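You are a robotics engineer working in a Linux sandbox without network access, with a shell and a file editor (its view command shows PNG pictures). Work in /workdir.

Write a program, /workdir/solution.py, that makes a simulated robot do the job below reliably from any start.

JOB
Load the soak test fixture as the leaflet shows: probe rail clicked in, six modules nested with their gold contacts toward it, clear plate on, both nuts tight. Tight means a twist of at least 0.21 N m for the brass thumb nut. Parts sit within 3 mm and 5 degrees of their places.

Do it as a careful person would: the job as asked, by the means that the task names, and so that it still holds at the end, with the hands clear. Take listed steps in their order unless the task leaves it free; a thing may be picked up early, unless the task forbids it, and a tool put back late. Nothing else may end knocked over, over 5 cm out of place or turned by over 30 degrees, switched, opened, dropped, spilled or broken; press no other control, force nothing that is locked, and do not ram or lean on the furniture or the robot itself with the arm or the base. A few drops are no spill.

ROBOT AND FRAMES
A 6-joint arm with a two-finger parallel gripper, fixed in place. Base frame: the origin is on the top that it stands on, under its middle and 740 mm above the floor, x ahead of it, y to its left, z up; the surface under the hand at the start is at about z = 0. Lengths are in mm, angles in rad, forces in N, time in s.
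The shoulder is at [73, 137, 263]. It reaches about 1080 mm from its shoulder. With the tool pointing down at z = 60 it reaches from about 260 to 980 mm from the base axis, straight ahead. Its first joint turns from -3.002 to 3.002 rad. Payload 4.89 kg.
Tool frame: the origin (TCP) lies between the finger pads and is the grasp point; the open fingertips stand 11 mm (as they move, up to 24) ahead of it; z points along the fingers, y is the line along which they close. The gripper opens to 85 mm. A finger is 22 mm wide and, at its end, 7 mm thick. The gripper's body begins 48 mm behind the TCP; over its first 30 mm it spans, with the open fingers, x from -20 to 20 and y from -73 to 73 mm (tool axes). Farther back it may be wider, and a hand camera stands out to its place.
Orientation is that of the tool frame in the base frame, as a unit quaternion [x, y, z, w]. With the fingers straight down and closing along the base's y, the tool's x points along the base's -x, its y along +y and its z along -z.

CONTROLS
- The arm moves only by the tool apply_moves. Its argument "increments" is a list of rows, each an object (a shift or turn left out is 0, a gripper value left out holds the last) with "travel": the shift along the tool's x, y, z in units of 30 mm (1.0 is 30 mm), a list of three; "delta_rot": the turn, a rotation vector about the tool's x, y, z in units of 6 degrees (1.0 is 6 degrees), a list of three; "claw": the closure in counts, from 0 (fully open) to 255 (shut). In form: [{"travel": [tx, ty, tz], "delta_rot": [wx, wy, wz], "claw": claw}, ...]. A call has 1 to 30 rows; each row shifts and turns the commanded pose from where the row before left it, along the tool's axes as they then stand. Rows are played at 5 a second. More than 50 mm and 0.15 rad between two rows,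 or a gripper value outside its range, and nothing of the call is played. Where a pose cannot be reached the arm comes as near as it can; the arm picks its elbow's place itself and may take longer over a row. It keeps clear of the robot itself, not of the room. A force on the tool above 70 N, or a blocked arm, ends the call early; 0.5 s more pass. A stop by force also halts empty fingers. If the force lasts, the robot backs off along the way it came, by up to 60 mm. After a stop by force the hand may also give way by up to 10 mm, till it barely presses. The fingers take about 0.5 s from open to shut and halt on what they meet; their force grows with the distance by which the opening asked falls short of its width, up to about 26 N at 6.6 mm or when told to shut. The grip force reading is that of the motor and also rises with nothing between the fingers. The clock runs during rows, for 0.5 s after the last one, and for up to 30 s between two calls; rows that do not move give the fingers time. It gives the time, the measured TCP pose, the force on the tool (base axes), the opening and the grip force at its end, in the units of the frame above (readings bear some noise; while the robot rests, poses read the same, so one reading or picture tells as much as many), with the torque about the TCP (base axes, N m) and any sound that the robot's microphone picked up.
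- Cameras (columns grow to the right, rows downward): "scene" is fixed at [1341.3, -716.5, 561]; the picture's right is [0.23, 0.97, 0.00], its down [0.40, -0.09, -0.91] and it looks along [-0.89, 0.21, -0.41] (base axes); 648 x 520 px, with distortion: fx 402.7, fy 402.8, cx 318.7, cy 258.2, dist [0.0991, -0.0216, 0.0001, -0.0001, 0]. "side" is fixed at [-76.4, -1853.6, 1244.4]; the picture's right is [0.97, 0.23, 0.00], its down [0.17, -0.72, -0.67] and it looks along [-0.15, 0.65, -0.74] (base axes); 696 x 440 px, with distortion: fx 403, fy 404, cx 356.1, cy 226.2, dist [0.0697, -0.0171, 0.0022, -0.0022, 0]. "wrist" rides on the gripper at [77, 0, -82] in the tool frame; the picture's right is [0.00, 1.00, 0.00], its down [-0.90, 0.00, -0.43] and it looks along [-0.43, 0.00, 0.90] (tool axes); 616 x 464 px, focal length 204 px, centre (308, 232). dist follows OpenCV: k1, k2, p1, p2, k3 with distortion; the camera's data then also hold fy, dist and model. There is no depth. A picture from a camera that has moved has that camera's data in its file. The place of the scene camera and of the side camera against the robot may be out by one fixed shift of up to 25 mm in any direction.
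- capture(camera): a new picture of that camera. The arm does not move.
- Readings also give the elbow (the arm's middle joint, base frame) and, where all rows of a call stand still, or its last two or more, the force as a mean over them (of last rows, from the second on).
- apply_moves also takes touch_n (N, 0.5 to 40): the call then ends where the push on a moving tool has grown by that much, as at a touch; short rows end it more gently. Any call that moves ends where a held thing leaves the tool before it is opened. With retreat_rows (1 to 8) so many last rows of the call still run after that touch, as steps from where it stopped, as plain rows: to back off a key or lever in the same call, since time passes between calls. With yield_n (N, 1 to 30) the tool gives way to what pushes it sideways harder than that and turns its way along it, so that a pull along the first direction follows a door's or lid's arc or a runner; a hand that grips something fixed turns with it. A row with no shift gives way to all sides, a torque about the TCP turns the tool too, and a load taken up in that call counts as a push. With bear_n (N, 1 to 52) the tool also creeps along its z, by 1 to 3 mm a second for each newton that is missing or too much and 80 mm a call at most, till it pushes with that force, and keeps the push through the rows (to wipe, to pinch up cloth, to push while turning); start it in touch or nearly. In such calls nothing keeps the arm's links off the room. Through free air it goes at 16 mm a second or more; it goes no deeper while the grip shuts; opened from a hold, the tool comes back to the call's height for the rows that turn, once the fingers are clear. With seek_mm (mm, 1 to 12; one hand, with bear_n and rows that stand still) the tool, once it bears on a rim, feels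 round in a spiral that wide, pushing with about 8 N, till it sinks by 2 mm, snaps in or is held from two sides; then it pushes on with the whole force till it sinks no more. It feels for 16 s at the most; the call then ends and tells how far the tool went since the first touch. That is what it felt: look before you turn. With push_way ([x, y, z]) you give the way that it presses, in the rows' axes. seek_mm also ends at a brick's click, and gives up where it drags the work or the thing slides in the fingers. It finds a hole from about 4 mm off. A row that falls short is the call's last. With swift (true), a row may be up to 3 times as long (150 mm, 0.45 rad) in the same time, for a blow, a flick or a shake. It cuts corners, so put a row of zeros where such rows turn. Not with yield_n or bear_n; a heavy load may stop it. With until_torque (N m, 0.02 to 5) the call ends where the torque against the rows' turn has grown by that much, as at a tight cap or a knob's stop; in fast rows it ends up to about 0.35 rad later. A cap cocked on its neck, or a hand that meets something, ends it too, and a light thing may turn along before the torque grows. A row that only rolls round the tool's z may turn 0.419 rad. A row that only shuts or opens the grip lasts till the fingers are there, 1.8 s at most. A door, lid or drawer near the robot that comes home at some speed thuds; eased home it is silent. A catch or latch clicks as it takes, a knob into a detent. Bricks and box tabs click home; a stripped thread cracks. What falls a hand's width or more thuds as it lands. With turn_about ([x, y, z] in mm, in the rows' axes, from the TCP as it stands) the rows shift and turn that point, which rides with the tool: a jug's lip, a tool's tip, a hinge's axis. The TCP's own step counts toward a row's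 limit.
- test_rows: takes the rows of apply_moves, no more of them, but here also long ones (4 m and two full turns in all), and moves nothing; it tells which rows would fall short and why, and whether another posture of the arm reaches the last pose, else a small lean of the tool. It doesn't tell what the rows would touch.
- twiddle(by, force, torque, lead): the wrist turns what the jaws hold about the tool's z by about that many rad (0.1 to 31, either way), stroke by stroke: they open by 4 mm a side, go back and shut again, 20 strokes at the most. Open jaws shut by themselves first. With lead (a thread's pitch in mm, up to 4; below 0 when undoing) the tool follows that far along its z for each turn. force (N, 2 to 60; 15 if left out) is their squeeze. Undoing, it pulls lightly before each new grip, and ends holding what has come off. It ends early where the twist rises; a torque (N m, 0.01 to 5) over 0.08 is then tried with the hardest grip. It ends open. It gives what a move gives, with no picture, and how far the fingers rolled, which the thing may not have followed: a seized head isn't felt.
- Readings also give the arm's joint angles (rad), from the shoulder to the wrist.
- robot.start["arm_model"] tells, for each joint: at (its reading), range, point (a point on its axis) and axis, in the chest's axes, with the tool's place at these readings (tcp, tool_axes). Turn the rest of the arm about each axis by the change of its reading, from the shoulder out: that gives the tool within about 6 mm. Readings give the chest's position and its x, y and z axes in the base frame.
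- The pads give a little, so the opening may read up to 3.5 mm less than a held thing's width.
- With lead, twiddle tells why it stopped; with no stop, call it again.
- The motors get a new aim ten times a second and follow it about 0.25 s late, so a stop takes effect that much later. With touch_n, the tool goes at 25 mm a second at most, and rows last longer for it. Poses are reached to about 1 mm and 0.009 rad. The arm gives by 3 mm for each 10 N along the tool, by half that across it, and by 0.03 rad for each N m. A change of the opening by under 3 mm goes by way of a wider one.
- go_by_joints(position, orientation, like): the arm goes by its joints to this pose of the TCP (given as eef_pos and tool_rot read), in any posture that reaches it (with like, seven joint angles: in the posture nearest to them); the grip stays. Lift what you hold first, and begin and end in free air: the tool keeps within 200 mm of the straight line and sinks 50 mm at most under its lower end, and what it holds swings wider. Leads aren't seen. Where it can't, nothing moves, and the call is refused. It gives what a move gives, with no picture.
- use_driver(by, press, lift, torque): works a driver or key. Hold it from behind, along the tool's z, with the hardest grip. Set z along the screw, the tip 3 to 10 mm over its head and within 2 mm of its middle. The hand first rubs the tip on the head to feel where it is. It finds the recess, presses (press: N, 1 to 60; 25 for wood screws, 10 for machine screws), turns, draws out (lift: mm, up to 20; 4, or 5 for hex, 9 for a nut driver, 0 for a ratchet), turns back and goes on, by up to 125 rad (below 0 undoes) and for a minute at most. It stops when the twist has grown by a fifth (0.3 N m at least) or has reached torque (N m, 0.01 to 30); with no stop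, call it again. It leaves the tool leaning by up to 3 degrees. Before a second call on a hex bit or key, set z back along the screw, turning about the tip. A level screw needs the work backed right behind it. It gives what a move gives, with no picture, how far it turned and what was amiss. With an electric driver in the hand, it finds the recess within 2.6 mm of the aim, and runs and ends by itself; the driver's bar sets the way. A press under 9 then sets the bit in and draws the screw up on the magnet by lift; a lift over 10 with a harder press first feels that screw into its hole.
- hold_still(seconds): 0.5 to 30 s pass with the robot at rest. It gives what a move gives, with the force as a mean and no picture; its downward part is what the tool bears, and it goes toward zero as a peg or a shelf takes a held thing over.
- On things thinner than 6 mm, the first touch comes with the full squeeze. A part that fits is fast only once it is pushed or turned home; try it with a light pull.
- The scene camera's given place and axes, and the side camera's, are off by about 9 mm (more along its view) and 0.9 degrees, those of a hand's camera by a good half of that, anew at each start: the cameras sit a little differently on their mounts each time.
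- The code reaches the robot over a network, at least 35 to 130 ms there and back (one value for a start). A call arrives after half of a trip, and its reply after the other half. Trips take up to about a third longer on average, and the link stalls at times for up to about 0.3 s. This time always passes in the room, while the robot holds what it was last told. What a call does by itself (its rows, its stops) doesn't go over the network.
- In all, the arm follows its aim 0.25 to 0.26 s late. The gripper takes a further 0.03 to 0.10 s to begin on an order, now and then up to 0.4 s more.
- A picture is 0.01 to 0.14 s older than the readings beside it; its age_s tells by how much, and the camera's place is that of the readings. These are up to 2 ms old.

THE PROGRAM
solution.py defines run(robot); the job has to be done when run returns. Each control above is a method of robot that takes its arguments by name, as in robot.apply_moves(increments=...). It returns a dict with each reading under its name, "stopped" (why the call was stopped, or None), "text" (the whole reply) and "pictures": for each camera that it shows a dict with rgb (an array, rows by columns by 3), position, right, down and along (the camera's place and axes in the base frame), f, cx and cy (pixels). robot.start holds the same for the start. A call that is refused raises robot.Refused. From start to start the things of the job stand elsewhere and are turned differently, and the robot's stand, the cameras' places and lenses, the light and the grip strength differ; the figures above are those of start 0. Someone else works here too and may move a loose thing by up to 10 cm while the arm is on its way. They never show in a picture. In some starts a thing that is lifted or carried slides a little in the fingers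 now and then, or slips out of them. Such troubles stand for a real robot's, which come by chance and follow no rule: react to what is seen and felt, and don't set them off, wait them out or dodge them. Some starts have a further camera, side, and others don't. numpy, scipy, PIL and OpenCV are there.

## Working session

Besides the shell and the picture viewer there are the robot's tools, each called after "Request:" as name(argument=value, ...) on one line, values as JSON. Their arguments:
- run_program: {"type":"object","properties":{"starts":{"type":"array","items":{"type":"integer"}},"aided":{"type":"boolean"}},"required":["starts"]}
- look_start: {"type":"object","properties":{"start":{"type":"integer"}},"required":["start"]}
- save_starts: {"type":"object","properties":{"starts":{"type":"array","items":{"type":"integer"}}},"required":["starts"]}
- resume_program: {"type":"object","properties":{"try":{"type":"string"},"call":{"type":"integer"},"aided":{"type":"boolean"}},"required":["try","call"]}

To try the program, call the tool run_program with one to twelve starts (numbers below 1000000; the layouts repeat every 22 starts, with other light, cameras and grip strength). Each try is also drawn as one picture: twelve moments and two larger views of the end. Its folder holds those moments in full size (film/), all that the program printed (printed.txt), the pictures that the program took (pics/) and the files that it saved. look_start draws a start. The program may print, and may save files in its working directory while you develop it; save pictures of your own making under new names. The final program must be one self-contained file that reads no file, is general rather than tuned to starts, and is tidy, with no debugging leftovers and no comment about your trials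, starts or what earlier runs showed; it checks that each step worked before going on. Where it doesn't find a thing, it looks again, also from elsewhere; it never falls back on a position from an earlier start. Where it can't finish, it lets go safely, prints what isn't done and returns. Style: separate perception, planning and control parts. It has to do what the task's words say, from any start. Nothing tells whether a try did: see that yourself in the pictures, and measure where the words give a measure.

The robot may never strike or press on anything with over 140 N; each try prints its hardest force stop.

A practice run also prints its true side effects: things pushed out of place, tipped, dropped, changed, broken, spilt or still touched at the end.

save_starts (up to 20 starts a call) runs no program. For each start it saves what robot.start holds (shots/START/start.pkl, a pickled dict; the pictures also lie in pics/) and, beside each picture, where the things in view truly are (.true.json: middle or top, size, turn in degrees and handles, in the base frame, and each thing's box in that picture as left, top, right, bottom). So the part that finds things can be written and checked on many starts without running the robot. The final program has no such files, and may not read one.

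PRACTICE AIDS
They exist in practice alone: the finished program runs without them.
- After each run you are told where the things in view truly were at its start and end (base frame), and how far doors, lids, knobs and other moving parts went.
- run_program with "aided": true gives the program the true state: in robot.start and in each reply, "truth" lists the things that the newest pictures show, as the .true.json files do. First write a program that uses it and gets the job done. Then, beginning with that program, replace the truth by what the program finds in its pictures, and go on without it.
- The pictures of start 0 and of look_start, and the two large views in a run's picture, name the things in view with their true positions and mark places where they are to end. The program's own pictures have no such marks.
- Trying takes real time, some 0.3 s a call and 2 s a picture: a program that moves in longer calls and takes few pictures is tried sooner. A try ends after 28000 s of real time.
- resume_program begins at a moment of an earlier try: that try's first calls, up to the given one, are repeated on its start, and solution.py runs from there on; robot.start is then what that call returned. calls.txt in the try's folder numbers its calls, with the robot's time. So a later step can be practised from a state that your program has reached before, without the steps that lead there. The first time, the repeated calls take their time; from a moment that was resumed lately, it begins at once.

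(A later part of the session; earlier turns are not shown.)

```bash
cd /workdir; wc -l src/*.py; ls runs | tail -15; cat dev/build.sh; cat src/q_job.py
```

```text
  102 src/a_geometry.py
  197 src/b_shapes.py
  319 src/c_vision.py
  341 src/d_find.py
   89 src/k_kin.py
  308 src/l_plan.py
  125 src/p_arm.py
  336 src/q_job.py
 1817 total
024_start4
025_start15
026_start7
027_start44
027_start47
027_start48
027_start49
027_start50
027_start51
027_start52
027_start53
027_start54
027_start56
027_start57
027_start63
cd /workdir; cat src/*.py > solution.py; [ "$1" = dev ] && cat dev/wrap.py >> solution.py; [ -n "$2" ] && cat dev/$2.py >> solution.py; python -m pyflakes solution.py 2>/dev/null | grep -v "redefinition of unused '_'"; python -c "import solution" ; wc -l solution.py


# =====================================================================================
# Control: the job
# =====================================================================================

SURVEY_HEIGHT = 460.0
VIEWING_DISTANCES = {"module": 180.0, "nut": 180.0, "rail": 250.0, "plate": 280.0}
SEATED_HEIGHTS = {"rail": DECK_Z, "module": NEST_FLOOR, "plate": 44.0, "nut": 58.0}
NUT_RUN, NUT_PITCH = 7.0, 1.25
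NUT_TORQUE, PROOF_TORQUES = 0.3, (0.25, 0.25, 0.24, 0.23, 0.22)


class Unfinished(Exception):
    """The job cannot be taken any further."""


def job_steps():
    """Name, kind of part and its allowed poses in the fixture's frame, in the leaflet's order."""
    def either_way(kind):
        return [pose(UP * SEATED_HEIGHTS[kind], yaw) for yaw in (0, np.pi)]

    nests = [pose((x, side * NEST_Y, NEST_FLOOR), np.pi * (side < 0)) for side in (-1, 1) for x in NEST_COLUMNS]
    studs = [[pose((side * POST_X, 0, SEATED_HEIGHTS["nut"] + NUT_RUN), yaw) for yaw in np.arange(12) * np.pi / 6]
             for side in (-1, 1)]
    return ([("probe rail", "rail", either_way("rail"))]
            + [(f"module {number}", "module", [nest]) for number, nest in enumerate(nests, 1)]
            + [("clear plate", "plate", either_way("plate"))]
            + [(f"thumb nut {number}", "nut", stud) for number, stud in enumerate(studs, 1)])


class Job:
    def __init__(self, robot):
        self.arm, self.mount = Arm(robot), Mount()
        self.scene = self.planner = None
        self.load = self.held = None

    # ---- getting about

    def router(self):
        return self.planner.router(self.arm.opening, self.load and self.load.kind, self.held)

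    def leave(self):
        """Gets the hand into free air."""
        way = self.router().way_out(self.arm.tool, backward=self.load is None)
        way = way[1:] if way else [shifted(self.arm.tool, UP * 40)]
        if np.linalg.norm(way[-1][:3, 3] - self.arm.tool[:3, 3]) > 4 and not self.arm.creep(way, force=14):
            raise Setback("the hand caught on something")

    def travel(self, goal, then=()):
        """Goes to a pose in free air if there is a way to it and on through further poses."""
        way = self.router().transit(self.arm.tool, goal, self.scene.fixture[:3, 3])
        return way is not None and self.arm.can_follow(way + list(then)) and self.arm.follow(way)

    # ---- looking

    def look(self):
        view = View(self.arm.picture(), self.arm.tool[:3, 3], self.arm.opening, self.mount)
        view.hide(ROBOT_STAND if self.scene is None else self.scene.screens())
        return view

    def look_at(self, place, distance, count=2):
        """Views of a place from several sides."""
        self.leave()
        if self.arm.opening < FULLY_OPEN - 3:
            self.arm.open(FULLY_OPEN)
        views = []
        for _ in range(count):
            options = (tool for tool in self.router().viewpoints(self.arm.tool, place, distance)
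                       if all(abs(wrap(tool_yaw(tool) - tool_yaw(view.tool))) > 1.3
                              or flat_distance((tool @ CAMERA_ON_TOOL)[:3, 3], view.camera[:3, 3]) > 0.5 * distance
                              for view in views))
            if any(self.travel(tool) for tool in itertools.islice(options, 15)):
                views.append(self.look())
        return views

    def look_round(self):
        """Finds the fixture from high above, and gives the views taken."""
        arm, views = self.arm, []
        start = arm.tool[:3, 3] * [1, 1, 0]
        for rise, swing in ((0, 0), (60, 0.4), (60, -0.4), (100, 0.8), (100, -0.8)):
            arm.follow([shifted(arm.tool, UP * (SURVEY_HEIGHT + rise - arm.tool[2, 3]))])
            place = rotation(UP * swing) @ start + UP * (SURVEY_HEIGHT + rise)
            for turn in np.radians([-135, -45, 45, 135]):
                tool = tool_pose(place, arm.kinematics.azimuth(place) - 0.25 + turn)
                if arm.can_follow([tool]) and arm.follow([tool]):
                    views.append(self.look())
            fixture = find_fixture(views[-8:], self.mount) if views else None
            if fixture is not None:
                return fixture, views
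        raise Unfinished("the fixture was not found")

    def survey(self):
        """Finds the fixture and what stands round it, and measures how the camera sits on the hand."""
        fixture, views = self.look_round()
        self.scene = scene = Scene(fixture, views)
        self.planner = Planner(self.arm.kinematics, scene)
        for view in views:
            view.hide(scene.screens())
        for distance, reaches in ((330, (4, 2.5, 1.5)), (210, (3, 2, 1.5, 1.5))):
            views += self.look_at(scene.fixture[:3, 3], distance, 4)
            scene.fixture = calibrate(scene.fixture, views, self.mount, reaches)
        for x in (-310, 310):
            views += self.look_at(transform(scene.fixture, (x, 0, 0)), 340)
        scene.tray = find_tray(views, scene.fixture, scene.bench)
        scene.search(views)

    def sweep(self, kind, distance):
        """Looks over the bench patch by patch, outward from the hand, till a part of this kind turns up."""
        scene = self.scene
        lines = [np.linspace(low, high, 2 * round((high - low) / distance) + 1)[1::2] for low, high in scene.bench.T]
        patches = list(transform(scene.fixture, box_corners(*lines, [0])))
        while patches and not scene.of_kind(kind):
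            patches.sort(key=lambda patch: flat_distance(patch, self.arm.tool[:3, 3]))
            patch = patches.pop(0)
            views = self.look_at(patch, distance)
            if views:
                scene.update(views, patch, 0.7 * distance)

    def inspect(self, part):
        """Measures a loose part and its neighbours from near; tells whether it is still there."""
        distance = VIEWING_DISTANCES[part.kind]
        views = self.look_at(part.place, distance, 2 if part.stands else 4)
        if not part.seen_best_in(views):
            views += self.look_at(part.place, 1.4 * distance, 4)
        if views:
            self.scene.update(views, part.place, 0.75 * distance)
        return part in self.scene.loose

    def find_fallen(self, part):
        """Looks for a part that has left the fingers; the hand may have gone on a little since it fell."""
        self.scene.fallen.add(part.kind)
        place = self.arm.tool[:3, 3] * [1, 1, 0]
        place += (part.place - place) * [1, 1, 0] * 70 / max(70, flat_distance(part.place, place))
        views = self.look_at(place, 230, 3)
        if views:
            self.scene.update(views, place, 150)

    # ---- handling

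    def choose(self, kind, goals):
        """The next transfer toward getting a part of this kind to one of its goals."""
        scene, planner = self.scene, self.planner
        for distance in (330, 240):
            self.sweep(kind, distance)
        parts = sorted(scene.of_kind(kind), key=lambda part: (len(part.failed_grasps), part.stands,
                                                              flat_distance(part.place, scene.fixture[:3, 3])))
        if not parts:
            raise Unfinished(f"no {kind} was found")
        part = next((part for part in parts[:-1] if not part.stands or planner.fitting(part, goals)), parts[-1])
        if not self.inspect(part):
            raise Setback(f"the {kind} is not where it was")
        transfer = planner.fitting(part, goals) or planner.relocation(part)
        for other in sorted(scene.loose, key=lambda other: flat_distance(other.place, part.place))[1:3]:
            if transfer is None and flat_distance(other.place, part.place) < 130:
                transfer = planner.relocation(other)
        if transfer is None:
            part.failed_grasps.append(None)
            raise Setback(f"there is no way to take the {kind}")
        return transfer

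    def pick(self, transfer):
        arm, part, grasp = self.arm, transfer.part, transfer.grasp
        part.failed_grasps.append(grasp)
        arm.open(transfer.opening)
        way = self.router().way_out(part.frame @ grasp.taking, backward=True)
        if way is None or not self.travel(way[-1], way[-2::-1]):
            raise Setback(f"the {part.kind} is out of reach")
        arm.settle(way[-1], 1.5)
        if has_moved(part, self.look()):
            raise Setback(f"the {part.kind} has been moved")
        if not arm.creep(way[-2::-1], force=6, step=4):
            raise Setback(f"the fingers met something near the {part.kind}")
        arm.settle(way[0], 0.8)
        if not arm.grip(grasp.width, 0.6 * grasp.spare):
            arm.open(transfer.opening)
            raise Setback(f"the fingers missed the {part.kind}")
        self.scene.loose.remove(part)
        self.load, self.held = part, grasp.held(arm.tool, part.frame)
        self.leave()

    def measure_load(self):
        self.held = held_pose(self.load.kind, self.held, self.look())

    def carry_over(self, goal):
        """Brings the load above a goal, and measures how it then lies in the fingers."""
        way = self.router().way_out(shifted(goal @ inverse(self.held), UP * HOVER_HEIGHTS[self.load.kind]))
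        if way is None or not self.travel(way[-1], way[-2::-1]) or not self.arm.creep(way[-2::-1]):
            raise Setback(f"there is no way for the {self.load.kind}")
        self.measure_load()

    def release(self):
        self.load = self.held = None
        self.arm.open(self.arm.opening + RELEASE_GAP)

    def set_down(self, goal):
        """Leaves the load on the bench."""
        self.carry_over(goal)
        self.arm.creep([shifted(goal @ inverse(self.held), UP * 8)], force=5, step=3)
        self.arm.push(-UP * 12, force=3)
        self.scene.loose.append(Part(self.load.kind, goal))
        self.release()

    def seat(self, goal):
        """Lowers the load into its place; tells whether it went home."""
        arm, kind = self.arm, self.load.kind
        tool = goal @ inverse(self.held)
        if not arm.can_follow([shifted(tool, UP * HOVER_HEIGHTS[kind]), tool]) or self.planner.router(arm.opening).clearance(tool) < -1.5:
            return False
        poised = shifted(tool, UP * (ENTRY_HEIGHTS[kind] + 4))
        arm.creep([shifted(tool, UP * HOVER_HEIGHTS[kind]), poised], force=5, step=3)
        arm.settle(poised, 0.5, span=np.abs(SHAPES[kind].hull).max())
        arm.heard = ""
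        arm.push(-UP * (ENTRY_HEIGHTS[kind] + 10), force=6)
        if arm.tool[2, 3] - tool[2, 3] > 3:
            arm.feel_in(6 if kind == "nut" else 12)
        if arm.tool[2, 3] - tool[2, 3] > (3 if kind == "nut" else 6):
            return False
        if kind == "rail":
            for force in (12, 20, 30):
                if "snap" not in arm.heard:
                    arm.push(-UP * 15, force, step=1)
            return "snap" in arm.heard
        return True

    def tighten(self, goal):
        """Runs the nut in the fingers down its stud; tells whether it ended tight."""
        arm, part = self.arm, self.load
        self.load = self.held = None
        self.scene.fitted.append(part)
        part.frame = shifted(goal, -UP * NUT_RUN)
        to_go = 2 * np.pi * (NUT_RUN / NUT_PITCH + 1)
        for _ in range(6):
            stopped, turned = arm.screw_down(min(to_go, 30), NUT_PITCH, NUT_TORQUE)
            to_go -= turned
            if stopped or to_go < 1:
                break
        grip_height = SEATED_HEIGHTS["nut"] + 4 + fingertip_reach(GRIP_WIDTHS["nut"])
        arm.settle(tool_pose((*goal[:2, 3], grip_height), tool_yaw(arm.tool)), 1.0)
        tight = any(arm.screw_down(3, 0, torque)[0] for torque in PROOF_TORQUES)
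        arm.unwind()
        return tight

    def insert(self, goal):
        """Puts the load in its place in the fixture, and gives the part."""
        part = self.load
        self.carry_over(goal)
        for _ in range(3):
            if self.seat(goal):
                break
            self.arm.creep([shifted(self.arm.tool, UP * (HOVER_HEIGHTS[part.kind] + goal[2, 3] - (self.arm.tool @ self.held)[2, 3]))], force=25)
            self.measure_load()
        else:
            raise Setback(f"the {part.kind} did not go into its place")
        if part.kind == "nut":
            if not self.tighten(goal):
                raise Unfinished("a nut did not get tight")
        else:
            self.release()
            self.scene.fitted.append(part)
            part.frame = goal
        return part

    def confirm(self, part):
        """Checks in pictures that a part sits in its place."""
        distance = VIEWING_DISTANCES[part.kind]
        if any(is_in_place(part, self.look_at(part.place, stretch * distance, count))
               for stretch, count in ((1, 2), (1.15, 4))):
            return
        if part.kind in ("rail", "nut"):
            raise Unfinished(f"the {part.kind} does not sit in its place")
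        self.scene.fitted.remove(part)
        self.scene.loose.append(part)
        self.scene.fallen.add(part.kind)
        raise Setback(f"the {part.kind} does not sit in its place")

    def recover(self):
        """Ends a failed attempt with an empty hand in free air."""
        for _ in range(3):
            try:
                if self.load is not None and self.arm.held_width is None:
                    part, self.load, self.held = self.load, None, None
                    self.find_fallen(part)
                self.leave()
                if self.load is not None:
                    self.load.frame = self.arm.tool @ self.held
                    goal = self.planner.parking(self.load, self.held, self.arm.held_width, self.arm.tool)
                    if goal is None:
                        break
                    self.set_down(goal)
                    self.leave()
                return
            except Setback:
                pass
        raise Unfinished("the hand could not be freed")

    def install(self, kind, goals):
        """Gets one part of this kind into the fixture, trying again after each setback."""
        goals = [self.scene.fixture @ goal for goal in goals]
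        transfer = None
        for _ in range(12):
            try:
                if transfer is not None and transfer.part in self.scene.loose:
                    self.inspect(transfer.part)
                transfer = None
                transfer = self.choose(kind, goals)
                self.pick(transfer)
                if transfer.final:
                    self.confirm(self.insert(transfer.goal))
                    return
                self.set_down(transfer.goal)
            except Setback as setback:
                print(f"Trying again: {setback}.")
                self.recover()
        raise Unfinished(f"the {kind} could not be put in")

    def stand_clear(self):
        """Lets go of what the hand holds and lifts it clear of the work."""
        with contextlib.suppress(Setback, Unfinished):
            if self.scene is not None:
                self.recover()
                self.look_at(self.scene.fixture[:3, 3], 330, 1)


def run(robot):
    job, steps = Job(robot), job_steps()
    try:
        job.survey()
        while steps:
            name, kind, goals = steps[0]
            job.install(kind, goals)
            print(f"Done: {name}.")
            steps.pop(0)
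    except (Unfinished, Setback, robot.Refused) as reason:
        print(f"Stopped: {reason}. Not done: {', '.join(name for name, _, _ in steps)}.")
    job.stand_clear()
```

```bash
cd /workdir; cat src/p_arm.py src/k_kin.py
```

```text
# =====================================================================================
# Control: the arm and the gripper
# =====================================================================================

FULLY_OPEN = 85.0
ARM_GIVE = np.array([0.15, 0.15, 0.27])


class Setback(Exception):
    """A step went wrong in a way that a fresh look may mend."""


class Slipped(Setback):
    """The part has left the fingers."""


class Arm:
    def __init__(self, robot):
        self.robot, self.kinematics = robot, Kinematics(robot.start)
        self.held_width, self.heard = None, ""
        self.read(robot.start)

    def read(self, reply):
        self.tool = pose(reply["eef_pos"], axes=quaternion_matrix(reply["tool_rot"]))
        self.wrist_roll, self.opening = reply["joint angles"][-1], reply["opening"]
        self.force = np.array(reply.get("mean force") or reply["ft_force"])
        self.stopped = reply.get("stopped") or ""
        self.heard += str(reply.get("heard") or "")
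        if self.held_width is not None and ("left the tool" in self.stopped or self.opening < self.held_width - 6):
            self.held_width = None
            raise Slipped("the part slipped out of the fingers")

    def picture(self):
        return self.robot.capture(camera="wrist")["pictures"]["wrist"]

    def rows(self, waypoints, step, turn):
        """The rows that lead through these poses, with a halt at each."""
        rows = []
        for start, end in zip([self.tool] + waypoints, waypoints):
            poses = self.kinematics.glide(start, end, step, turn)
            steps = [inverse(before) @ after for before, after in zip([start] + poses, poses)]
            rows += [{"travel": (step[:3, 3] / 30).tolist(), "delta_rot": (rotation_vector(step) / np.radians(6)).tolist()}
                     for step in steps] + [{}]
        return rows

    def play(self, rows, **options):
        """Plays rows; tells whether they all ran to their end."""
        for first in range(0, len(rows), 30):
            reply = self.robot.apply_moves(increments=rows[first:first + 30], **options)
            self.read(reply)
            if self.stopped or "out of reach" in reply["text"]:
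                return False
        return True

    def can_follow(self, waypoints):
        """Asks the robot whether it can keep to these poses without meeting itself."""
        tries = ([row for row in self.rows(waypoints, step, step / 250) if row] for step in (60, 120, 240, 480))
        rows = next((rows for rows in tries if len(rows) <= 30), None)
        try:
            return rows is not None and "every row is in reach" in self.robot.test_rows(increments=rows)["text"]
        except self.robot.Refused:
            return False

    def follow(self, waypoints):
        """Moves briskly through free air; tells whether the poses were all in reach."""
        step, turn = (45, 0.13) if self.held_width is None else (30, 0.1)
        arrived = self.play(self.rows(waypoints, step, turn))
        if self.stopped:
            raise Setback("the arm was stopped on its way")
        return arrived

    def creep(self, waypoints, force=8, step=5):
        """Moves slowly near things; tells whether it got there without a touch."""
        return self.play(self.rows(waypoints, step, step / 100), touch_n=force)

    def push(self, offset, force, step=1.5):
        """Shifts slowly; tells whether a touch ended the shift."""
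        return not self.creep([shifted(self.tool, offset)], force, step)

    def settle(self, target, tolerance, span=20.0):
        """Takes out the last of the pose's error, as it shows at `span` from the TCP."""
        for _ in range(8):
            shift, turn = target[:3, 3] - self.tool[:3, 3], rotation_vector(target[:3, :3] @ self.tool[:3, :3].T)
            if max(np.hypot(*shift[:2]), span * abs(turn[2]), abs(shift[2]) / 2, span * np.hypot(*turn[:2]) / 2) < tolerance:
                return
            self.play(self.rows([nudged(self.tool, 0.7 * np.r_[shift, turn], self.tool[:3, 3])], 5, 0.05))

    def feel_in(self, force):
        """Feels round for the pins or walls of a place below, and pushes the part home."""
        self.play([{}] * 3, bear_n=force, seek_mm=4, push_way=(-self.tool[2, :3]).tolist())
        self.relax()

    def relax(self):
        """Gives way till the tool no longer presses on anything."""
        for _ in range(3):
            self.play([{}] * 2)
            force = np.r_[self.force[:2], max(self.force[2], 0)]
            if np.linalg.norm(force) < 4:
                return
            self.play(self.rows([shifted(self.tool, force * ARM_GIVE)], 3, 0.05))

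    def open(self, width):
        self.held_width = None
        self.play([{"claw": int(np.clip(round((FULLY_OPEN - width) * 255 / 85.5), 0, 255))}])

    def grip(self, width, spare):
        """Shuts the fingers; tells whether they hold something of about this width, or up to `spare` wider."""
        self.play([{"claw": 255}])
        self.held_width = width if -3.5 < self.opening - width < 2.6 + spare else None
        return self.held_width is not None

    def screw_down(self, angle, lead, torque):
        """Turns a nut, stroke by stroke, and ends open. Gives whether the twist rose to the torque, and the angle."""
        self.held_width = None
        reply = self.robot.twiddle(by=angle, lead=lead, torque=torque)
        self.read(reply)
        return "rose to the torque" in self.stopped, abs(reply.get("fingers rolled") or 0.0)

    def unwind(self):
        """Rolls the wrist away from the end of its range."""
        excess = abs(self.wrist_roll) - 2.7
        if excess > 0:
            self.follow([self.tool @ pose(yaw=-np.sign(self.wrist_roll) * excess)])


# =====================================================================================
# Planning: the arm's reach
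# =====================================================================================

def tool_yaw(tool):
    return yaw_of(tool[:3, :3] @ FINGERS_DOWN)


def tool_lean(tool):
    """The tool's tilt as a rotation vector in its own yawed frame."""
    return rotation_vector(rotation(-UP * tool_yaw(tool)) @ tool[:3, :3] @ FINGERS_DOWN)


class Kinematics:
    """The arm's joints as screw axes, taken from the robot's own arm model."""

    MARGINS = np.array([0.1, 0.1, 0.16, 0.1, 0.1, 0.07])

    def __init__(self, start):
        model = start["arm_model"]
        chest = pose(start["chest position"], axes=nearest_rotation(np.transpose(start["chest axes"])))
        self.used = [i for i, axis in enumerate(model["axis"]) if np.linalg.norm(axis) > 0.5]
        self.home = np.array(model["at"])[self.used]
        self.limits = np.array(model["range"])[self.used]
        self.points = transform(chest, model["point"])[self.used]
        axes = np.array(model["axis"])[self.used] @ chest[:3, :3].T
        self.axes = axes / np.linalg.norm(axes, axis=1, keepdims=True)
        self.tool = chest @ pose(model["tcp"], axes=nearest_rotation(np.transpose(model["tool_axes"])))

    def forward(self, joints):
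        """The tool's pose, and a point on and the direction of each joint's axis."""
        motion, points, axes = np.eye(4), np.zeros((6, 3)), np.zeros((6, 3))
        for i in range(6):
            points[i] = motion[:3, :3] @ self.points[i] + motion[:3, 3]
            axes[i] = motion[:3, :3] @ self.axes[i]
            step = np.eye(4)
            step[:3, :3] = rotation(axes[i] * (joints[i] - self.home[i]))
            step[:3, 3] = points[i] - step[:3, :3] @ points[i]
            motion = step @ motion
        return motion @ self.tool, points, axes

    def solve(self, target, seed):
        """The joint angles near the seed that give this pose, or None."""
        joints = np.array(seed, float)
        for _ in range(25):
            tool, points, axes = self.forward(joints)
            error = np.r_[target[:3, 3] - tool[:3, 3], 300 * rotation_vector(target[:3, :3] @ tool[:3, :3].T)]
            if np.linalg.norm(error) < 0.5:
                return joints
            jacobian = np.r_[np.cross(axes, tool[:3, 3] - points).T, 300 * axes.T]
            step = np.linalg.solve(jacobian.T @ jacobian + 25 * np.eye(6), jacobian.T @ error)
            joints += step * min(1.0, 0.4 / np.abs(step).max())
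        return None

    def azimuth(self, place):
        return np.arctan2(place[1] - self.points[0, 1], place[0] - self.points[0, 0])

    def radius(self, place):
        return flat_distance(place, self.points[0])

    def joints_for(self, target):
        """Joint angles for this pose in the arm's starting posture, whatever their limits, or None."""
        swing = wrap(self.azimuth(target[:3, 3]) - self.azimuth(self.tool[:3, 3]))
        seed = self.home.copy()
        seed[0] += swing
        seed[5] += wrap(swing - tool_yaw(target) + tool_yaw(self.tool))
        joints = self.solve(target, seed)
        return None if joints is None else np.r_[joints[:5], wrap(joints[5])]

    def within_limits(self, joints, share=1.0):
        """Whether the joints keep this share of their margins from the ends of their ranges."""
        if joints is None:
            return False
        return bool(np.all(np.minimum(joints - self.limits[:, 0], self.limits[:, 1] - joints) > share * self.MARGINS))

    def glide(self, start, end, step, turn):
        """Poses from start (left out) to end, turning the way round that the wrist's range allows."""
        shift, yaw, lean = end[:3, 3] - start[:3, 3], tool_yaw(start), tool_lean(start)
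        yaw_change, lean_change = wrap(tool_yaw(end) - yaw), tool_lean(end) - lean
        before, after = self.joints_for(start), self.joints_for(end)
        if before is not None and after is not None:
            by_joints = after[0] - before[0] - (after[5] - before[5])
            yaw_change += 2 * np.pi * round((by_joints - yaw_change) / (2 * np.pi))
        angle = np.hypot(yaw_change, np.linalg.norm(lean_change))
        count = int(max(1, np.ceil(np.linalg.norm(shift) / step), np.ceil(angle / turn)))
        return [pose(start[:3, 3] + s * shift, yaw + s * yaw_change, rotation(lean + s * lean_change) @ FINGERS_DOWN)
                for s in np.arange(1, count + 1) / count]
```

```bash
cd /workdir; cat src/l_plan.py
```

```text
# =====================================================================================
# Planning: obstacles, routes, viewpoints and grasps
# =====================================================================================

FAR = 40.0
TRANSIT_MARGIN, TRANSIT_HEIGHT = 14.0, 70.0


class Obstacles:
    """Convex solids, each bounded by planes in 26 directions of its own frame."""

    DIRECTIONS = np.array([way / np.linalg.norm(way) for way in box_corners(*[(-1, 0, 1)] * 3) if way.any()])

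    def __init__(self, solids):
        self.normals = np.array([self.DIRECTIONS @ frame[:3, :3].T for frame, _, _ in solids], np.float32)
        self.offsets = np.array([(transform(frame, corners) @ normals.T).max(axis=0) + padding
                                 for (frame, corners, padding), normals in zip(solids, self.normals)], np.float32)

    def clearance(self, balls):
        """The least distance, up to FAR, between the solids and balls given as rows of x, y, z and radius."""
        low, high = (balls[:, :3] - balls[:, 3:]).min(axis=0), (balls[:, :3] + balls[:, 3:]).max(axis=0)
        gaps = self.normals @ ((low + high) / 2) - np.abs(self.normals) @ ((high - low) / 2) - self.offsets
        near = gaps.max(axis=1) < FAR
        distances = self.normals[near] @ balls[:, :3].T.astype(np.float32) - self.offsets[near, :, None]
        return float(np.min(distances.max(axis=1) - balls[:, 3], initial=FAR))


def room_obstacles(scene, gripped=None, floor=0.0):
    """All that is known to stand in the room, but for the body of a part that is being gripped."""
    def boxes(kind, frame, padding=0.0, first=0):
        return [(frame, box_corners(*box), padding) for box in BOXES[kind][first:]]

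    endless, wall = (-3000, 3000), scene.bench[0, 1]
    solids = boxes("robot", np.eye(4), 3.0) + boxes("fixture", scene.fixture)
    solids += [(np.eye(4), box_corners(endless, endless, (floor - 50, floor)), 0.0),
               (scene.fixture, box_corners(endless, (wall - 500, wall), endless), 12.0)]
    if scene.leaflet is not None:
        face = pose(axes=rotation([np.arctan2(LEAFLET_DEPTH, LEAFLET_HEIGHT), 0, 0]))
        solids.append((scene.leaflet @ face, transform(inverse(face), SHAPES["leaflet"].hull), 10.0))
    if scene.tray is not None:
        solids += boxes("tray", scene.tray)
    for part in scene.loose + scene.fitted:
        solids += boxes(part.kind, part.frame, first=int(part is gripped))
    return Obstacles(solids)


def hand_balls(opening):
    """The gripper, the camera and the wrist as balls in the tool's frame."""
    half, tip = opening / 2, fingertip_reach(opening)
    pad = box_corners(np.linspace(-FINGER_HALF_WIDTH, FINGER_HALF_WIDTH, 6), (half, half + 7), tip - np.arange(4) * 7)
    finger = np.r_[np.c_[pad, np.zeros(len(pad))], [(0, half + 9, tip - 26, 8), (0, half + 15, tip - 42, 13),
                                                    (0, half / 2 + 32, tip - 62, 17), (0, half / 4 + 43, -63, 20)]]
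    return np.r_[finger, finger * [1, -1, 1, 1],
                 [(0, 0, -68, 24), (0, 0, -105, 42), (0, 0, -150, 42), (0, 0, -195, 44), (0, 0, -242, 58),
                  (77, 0, -86, 28), (45, 0, -100, 22)]]


def part_balls(kind, frame):
    """A part at this pose as balls without a radius."""
    points = transform(frame, body_points(kind))
    return np.c_[points, np.zeros(len(points))]


class Router:
    """Finds ways among the obstacles for the arm, with the hand and its load given as balls."""

    def __init__(self, kinematics, obstacles, *bodies):
        self.kinematics, self.obstacles, self.bodies = kinematics, obstacles, bodies

    def lowest(self, tool):
        return min(np.min(transform(tool, body[:, :3])[:, 2] - body[:, 3]) for body in self.bodies)

    def clearance(self, tool, joints=None, share=1.0):
        """The clearance at a pose; far below zero where the arm cannot take it."""
        joints = self.kinematics.joints_for(tool) if joints is None else joints
        if not self.kinematics.within_limits(joints, share):
            return -np.inf
        _, points, axes = self.kinematics.forward(joints)
        arm = np.r_[np.linspace(points[2], points[3], 7), [points[3] + 45 * axes[3], points[4]]]
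        groups = [np.c_[transform(tool, body[:, :3]), body[:, 3]] for body in self.bodies]
        return min(self.obstacles.clearance(balls) for balls in groups + [np.c_[arm, np.full(len(arm), 56)]])

    def is_free(self, waypoints, margin, step):
        joints = self.kinematics.joints_for(waypoints[0])
        for start, end in zip(waypoints, waypoints[1:]):
            for tool in self.kinematics.glide(start, end, step, step / 200):
                joints = None if joints is None else self.kinematics.solve(tool, joints)
                if joints is None or self.clearance(tool, joints, 0.4) < margin:
                    return False
        return True

    def above(self, tool):
        """The nearest pose straight above this one that is in free air, or None."""
        least = max(0.0, TRANSIT_HEIGHT - self.lowest(tool))
        raised = (shifted(tool, UP * rise) for rise in least + np.arange(0, 100, 12))
        return next((top for top in raised if self.clearance(top, share=0.4) > TRANSIT_MARGIN + 2), None)

    def way_out(self, start, backward=False):
        """Waypoints from a tight spot into free air, the first being the spot itself, or None."""
        margin = min(2.0, self.clearance(shifted(start, UP * 3), share=0.2) - 0.7)
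        ways = [[]]
        if backward and tilt_of(start[:3, :3] @ FINGERS_DOWN) > 0.1:
            ways.insert(0, [-65 * start[:3, 2]])
        ways += [[UP * 13, UP * 13 + distance * heading(tool_yaw(start) + angle)]
                 for distance in (30, 60, 110, 170) for angle in np.arange(12) * np.pi / 6]
        for offsets in ways:
            waypoints = [start] + [shifted(start, offset) for offset in offsets]
            top = self.above(waypoints[-1])
            if top is not None and self.is_free((waypoints + [top])[:2], margin, 6) \
                    and self.is_free(waypoints[1:] + [top], 4.0, 8):
                return waypoints + [top]
        return None

    def transit(self, start, goal, open_place):
        """Waypoints between two poses in free air, as low as may be, or None. Detours lean toward an open place."""
        margin = min(TRANSIT_MARGIN, self.clearance(start, share=0.2) - 1, self.clearance(goal, share=0.2) - 1)
        return next((way + [goal] for way in self.detours(start, goal, open_place)
                     if all(self.clearance(tool) > margin for tool in way)
                     and self.is_free([start] + way + [goal], margin, 14)), None)

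    def detours(self, start, goal, open_place):
        """Lists of waypoints to try between two poses, from plain to roundabout."""
        def over(rise):
            return [shifted(end, UP * (max(start[2, 3], goal[2, 3]) + rise - end[2, 3])) for end in (start, goal)]

        def aside(share, spread):
            place = start[:3, 3] + share * (goal[:3, 3] - start[:3, 3])
            place = place + (open_place - place) * [1, 1, 0] * chance.random() * spread / 200
            place = place + np.r_[chance.normal(0, spread / 2, 2), chance.random() * spread]
            turned = np.clip(share + chance.normal(0, 0.5), 0, 1)
            return pose(place, axes=between[round(turned * (len(between) - 1))][:3, :3])

        yield from ([], over(0), over(25), over(60))
        between, chance = [start] + self.kinematics.glide(start, goal, 50, 0.1), np.random.default_rng(0)
        for spread in np.linspace(40, 240, 250):
            yield [aside(share, spread) for share in np.sort(chance.random(chance.integers(1, 4)))]
        yield from (over(120), over(200), over(280))

    def viewpoints(self, start, place, distance):
        """Poses in free air from which the hand camera looks at a place, the handiest first."""
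        aims = ((0, 0.28, 0), (0.6, 0, 0), (1, 0.5, 0), (1.5, -0.3, 0), (2, -0.3, 0.45), (2.5, -0.6, 0.45),
                (2.5, 0.6, -0.45), (3, -0.5, 0.8), (3.5, -0.85, 0.8))
        options = itertools.product(aims, (1.0, 1.3, 1.7), np.arange(-5, 7) * np.pi / 6)
        for (_, slant, pitch), stretch, turn in sorted(options, key=lambda it: it[0][0] + 6 * it[1] + 0.2 * abs(it[2])):
            yaw = tool_yaw(start) + turn
            sight = (np.cos(slant) * UP - np.sin(slant) * heading(yaw)) * distance * stretch
            tool = tool_pose((0, 0, 0), yaw, pitch)
            tool[:3, 3] = place + sight - (tool @ CAMERA_ON_TOOL)[:3, 3]
            line_of_sight = np.c_[place + np.linspace(0.4, 1, 12)[:, None] * sight, np.zeros(12)]
            if self.lowest(tool) > TRANSIT_HEIGHT and self.obstacles.clearance(line_of_sight) > 10 \
                    and self.clearance(tool) > TRANSIT_MARGIN + 2:
                yield tool


class Grasp:
    """A way to take a part: the tool's pose in the part's frame before and after the fingers close.

    The two differ where the fingers come in rolled and turn the part square to their pads."""

    def __init__(self, kind, tip, yaw, pitch, cost, fits=True, roll=0.0, width=None):
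        self.width = width or GRIP_WIDTHS[kind]
        square = tool_pose(tip + UP * FINGER_HALF_WIDTH * abs(np.sin(pitch)), yaw, pitch)
        self.holding = shifted(square, -square[:3, 2] * fingertip_reach(self.width))
        self.taking = nudged(self.holding, np.r_[0, 0, 4 * abs(roll), roll * heading(yaw)], square[:3, 3])
        self.cost, self.fits = cost + 1.5 * abs(pitch) + 10 * abs(roll), fits and roll == 0
        self.spare = 28 * abs(roll)

    def held(self, tool, frame):
        """A part's pose in the tool's frame once the fingers have closed on it and centred it."""
        planned = inverse(self.holding)
        found = inverse(tool @ inverse(self.taking) @ self.holding) @ frame
        error = found @ self.holding
        slide_in_pads = (transform(error, PAD_CENTRE) - PAD_CENTRE) * [1, 0, 1]
        return nudged(planned, np.r_[slide_in_pads, rotation_vector(error) * [0, 1, 0]], PAD_CENTRE)


def list_grasps(kind):
    """The grasps of a part. Those that don't fit it into the fixture serve to move it to a better place."""
    pitches = np.radians([0, 15, -15, 30, -30, 45, -45, 60, -60])
    if kind == "module":
        holds = [((0, 7.5, 11.5), yaw, 0, True, None) for yaw in (np.pi / 2, -np.pi / 2)]
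        holds += [((0, 0, 4), yaw, 2, False, 39.5) for yaw in (0, np.pi)]
    elif kind == "rail":
        holds = [((x, 0, 12), yaw, 0, abs(x) < 50, None) for x in (-30, 30, -82, 82) for yaw in (0, np.pi)]
    elif kind == "plate":
        holds = [((x, 0, 17), yaw, abs(x) / 15, True, None) for x in (0, -18, 18) for yaw in (0, np.pi)]
    else:
        holds = [((0, 0, 3), yaw, 0, True, None) for yaw in np.arange(12) * np.pi / 6]
    grasps = [Grasp(kind, np.array(tip, float), yaw, pitch, cost + 4 * (not fits),
                    fits and (kind != "nut" or pitch == 0), roll, width)
              for tip, yaw, cost, fits, width in holds for pitch in pitches
              for roll in ((0, 0.22, -0.22, 0.45, -0.45) if kind in ("rail", "module") else (0,))]
    if kind == "module":
        grasps += [Grasp(kind, np.array([0.0, 8.0 * end, 1.5]), side * np.pi / 2, -side * end * pitch, 4, False)
                   for side in (-1, 1) for end in (-1, 1) for pitch in np.radians([120, 135])]
    return grasps


GRASPS = {kind: list_grasps(kind) for kind in GRIP_WIDTHS}

# How far above its place a part is clear of the fixture, and how far above it first meets a pin, wall or stud.
HOVER_HEIGHTS = {"module": 36.0, "rail": 26.0, "plate": 36.0, "nut": 18.0}
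ENTRY_HEIGHTS = {"module": 11.0, "rail": 13.0, "plate": 19.0, "nut": 3.0}
RELEASE_GAP = 13.0


class Transfer:
    """A planned move of a part to a goal: its place in the fixture or, failing that, a better spot on the bench."""

    def __init__(self, part, grasp, opening, goal, final):
        self.part, self.grasp, self.opening, self.goal, self.final = part, grasp, opening, goal, final


class Planner:
    def __init__(self, kinematics, scene):
        self.kinematics, self.scene = kinematics, scene

    def router(self, opening, kind=None, held=None):
        """A router for the hand, with a part of this kind at `held` in the tool's frame if it carries one."""
        load = [] if kind is None else [part_balls(kind, held)]
        return Router(self.kinematics, room_obstacles(self.scene), hand_balls(opening), *load)

    def possible_picks(self, part, fitting):
        """Grasps that are in reach and clear, each with the opening to come in with, best first."""
        def lean(grasp):
            return np.arccos(np.clip(-(part.frame @ grasp.taking)[2, 2], -1, 1))

        def cost(grasp):
            return grasp.cost + 2.5 * max(0.0, lean(grasp) - 0.8) + 0.6 * part.failed_grasps.count(grasp)

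        around, beside, picks = room_obstacles(self.scene), room_obstacles(self.scene, part), []
        usable = [grasp for grasp in GRASPS[part.kind]
                  if (grasp.fits or not fitting) and lean(grasp) < 1.15 and part.failed_grasps.count(grasp) < 2]
        for grasp in sorted(usable, key=cost):
            tool = part.frame @ grasp.taking
            joints = self.kinematics.joints_for(tool) if len(picks) < 14 else None
            if joints is None or Router(self.kinematics, beside, hand_balls(grasp.width)).clearance(tool, joints) < 1.5:
                continue
            openings = grasp.width + grasp.spare + np.array([20, 14, 10, 7])
            room = [min(Router(self.kinematics, around, hand_balls(opening)).clearance(tool, joints), 2.4)
                    for opening in openings]
            if max(room) >= 1.5:
                narrower = int(np.argmax(room))
                picks.append((cost(grasp) + 0.4 * narrower + 0.02 * abs(joints[5]), grasp, openings[narrower]))
        return [(grasp, opening) for _, grasp, opening in sorted(picks, key=lambda pick: pick[0])]

    def lifted(self, part, grasp, opening):
        """The pose in free air to which a part can be lifted with this grasp, or None."""
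        tool = part.frame @ grasp.taking
        if self.router(opening).way_out(tool, backward=True) is None:
            return None
        with self.scene.without(part):
            way = self.router(grasp.width, part.kind, inverse(grasp.holding)).way_out(tool)
        return way and way[-1]

    def first_goal(self, part, held, width, start, goals):
        """The first goal to which a part at `held` in the tool's frame can be carried and where it can be let go."""
        with self.scene.without(part):
            hands, loaded = [self.router(width + gap) for gap in (0, RELEASE_GAP)], self.router(width, part.kind, held)
        for goal in goals:
            tool = goal @ inverse(held)
            if all(hand.clearance(tool) > 0.5 for hand in hands):
                way = loaded.way_out(shifted(tool, UP * HOVER_HEIGHTS[part.kind]))
                if way and loaded.transit(start, way[-1], self.scene.fixture[:3, 3]):
                    return goal
        return None

    def free_spots(self, part, frames):
        """These poses of a part, shifted to bare and handy spots on the bench, the nearest first."""
        scene = self.scene
        grid = transform(scene.fixture, box_corners(*(np.arange(low + 90, high - 90, 40) for low, high in scene.bench.T), [0]))
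        with scene.without(part):
            obstacles = room_obstacles(scene, floor=-FAR)
        for spot in sorted(grid, key=lambda spot: flat_distance(spot, part.place)):
            if 400 < self.kinematics.radius(spot) < 780:
                for frame in frames:
                    goal = shifted(frame, (spot - transform(frame, SHAPES[part.kind].middle)) * [1, 1, 0])
                    balls = part_balls(part.kind, goal)
                    if scene.on_bench(balls[:, :3], 40) and obstacles.clearance(balls) > 28:
                        yield goal

    def fitting(self, part, goals):
        """A transfer of a part straight to one of these poses in the fixture, or None."""
        goals = sorted(goals, key=lambda goal: abs(wrap(yaw_of(goal) - yaw_of(part.frame))))
        for grasp, opening in self.possible_picks(part, True):
            start = self.lifted(part, grasp, opening)
            goal = None if start is None else self.first_goal(part, inverse(grasp.holding), grasp.width, start, goals)
            if goal is not None:
                return Transfer(part, grasp, opening, goal, True)
        return None

    def parking(self, part, held, width, start):
        """A pose on the bench at which a part can be left, or None: upright, or on end if it is held from below."""
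        rests = TOPPLED[part.kind][:2] if held[2, 2] > 0 else [np.eye(4)]
        frames = [pose(yaw=yaw_of(part.frame) + turn) @ rest
                  for turn in np.pi / 4 * np.array([1, -1, 0, 2, -2, 3, -3, 4]) for rest in rests]
        return self.first_goal(part, held, width, start, itertools.islice(self.free_spots(part, frames), 80))

    def relocation(self, part):
        """A transfer of a part to a spot where it is easier to take, or None."""
        for grasp, opening in self.possible_picks(part, False):
            start = self.lifted(part, grasp, opening)
            goal = None if start is None else self.parking(part, inverse(grasp.holding), grasp.width, start)
            if goal is not None:
                return Transfer(part, grasp, opening, goal, False)
        return None
```

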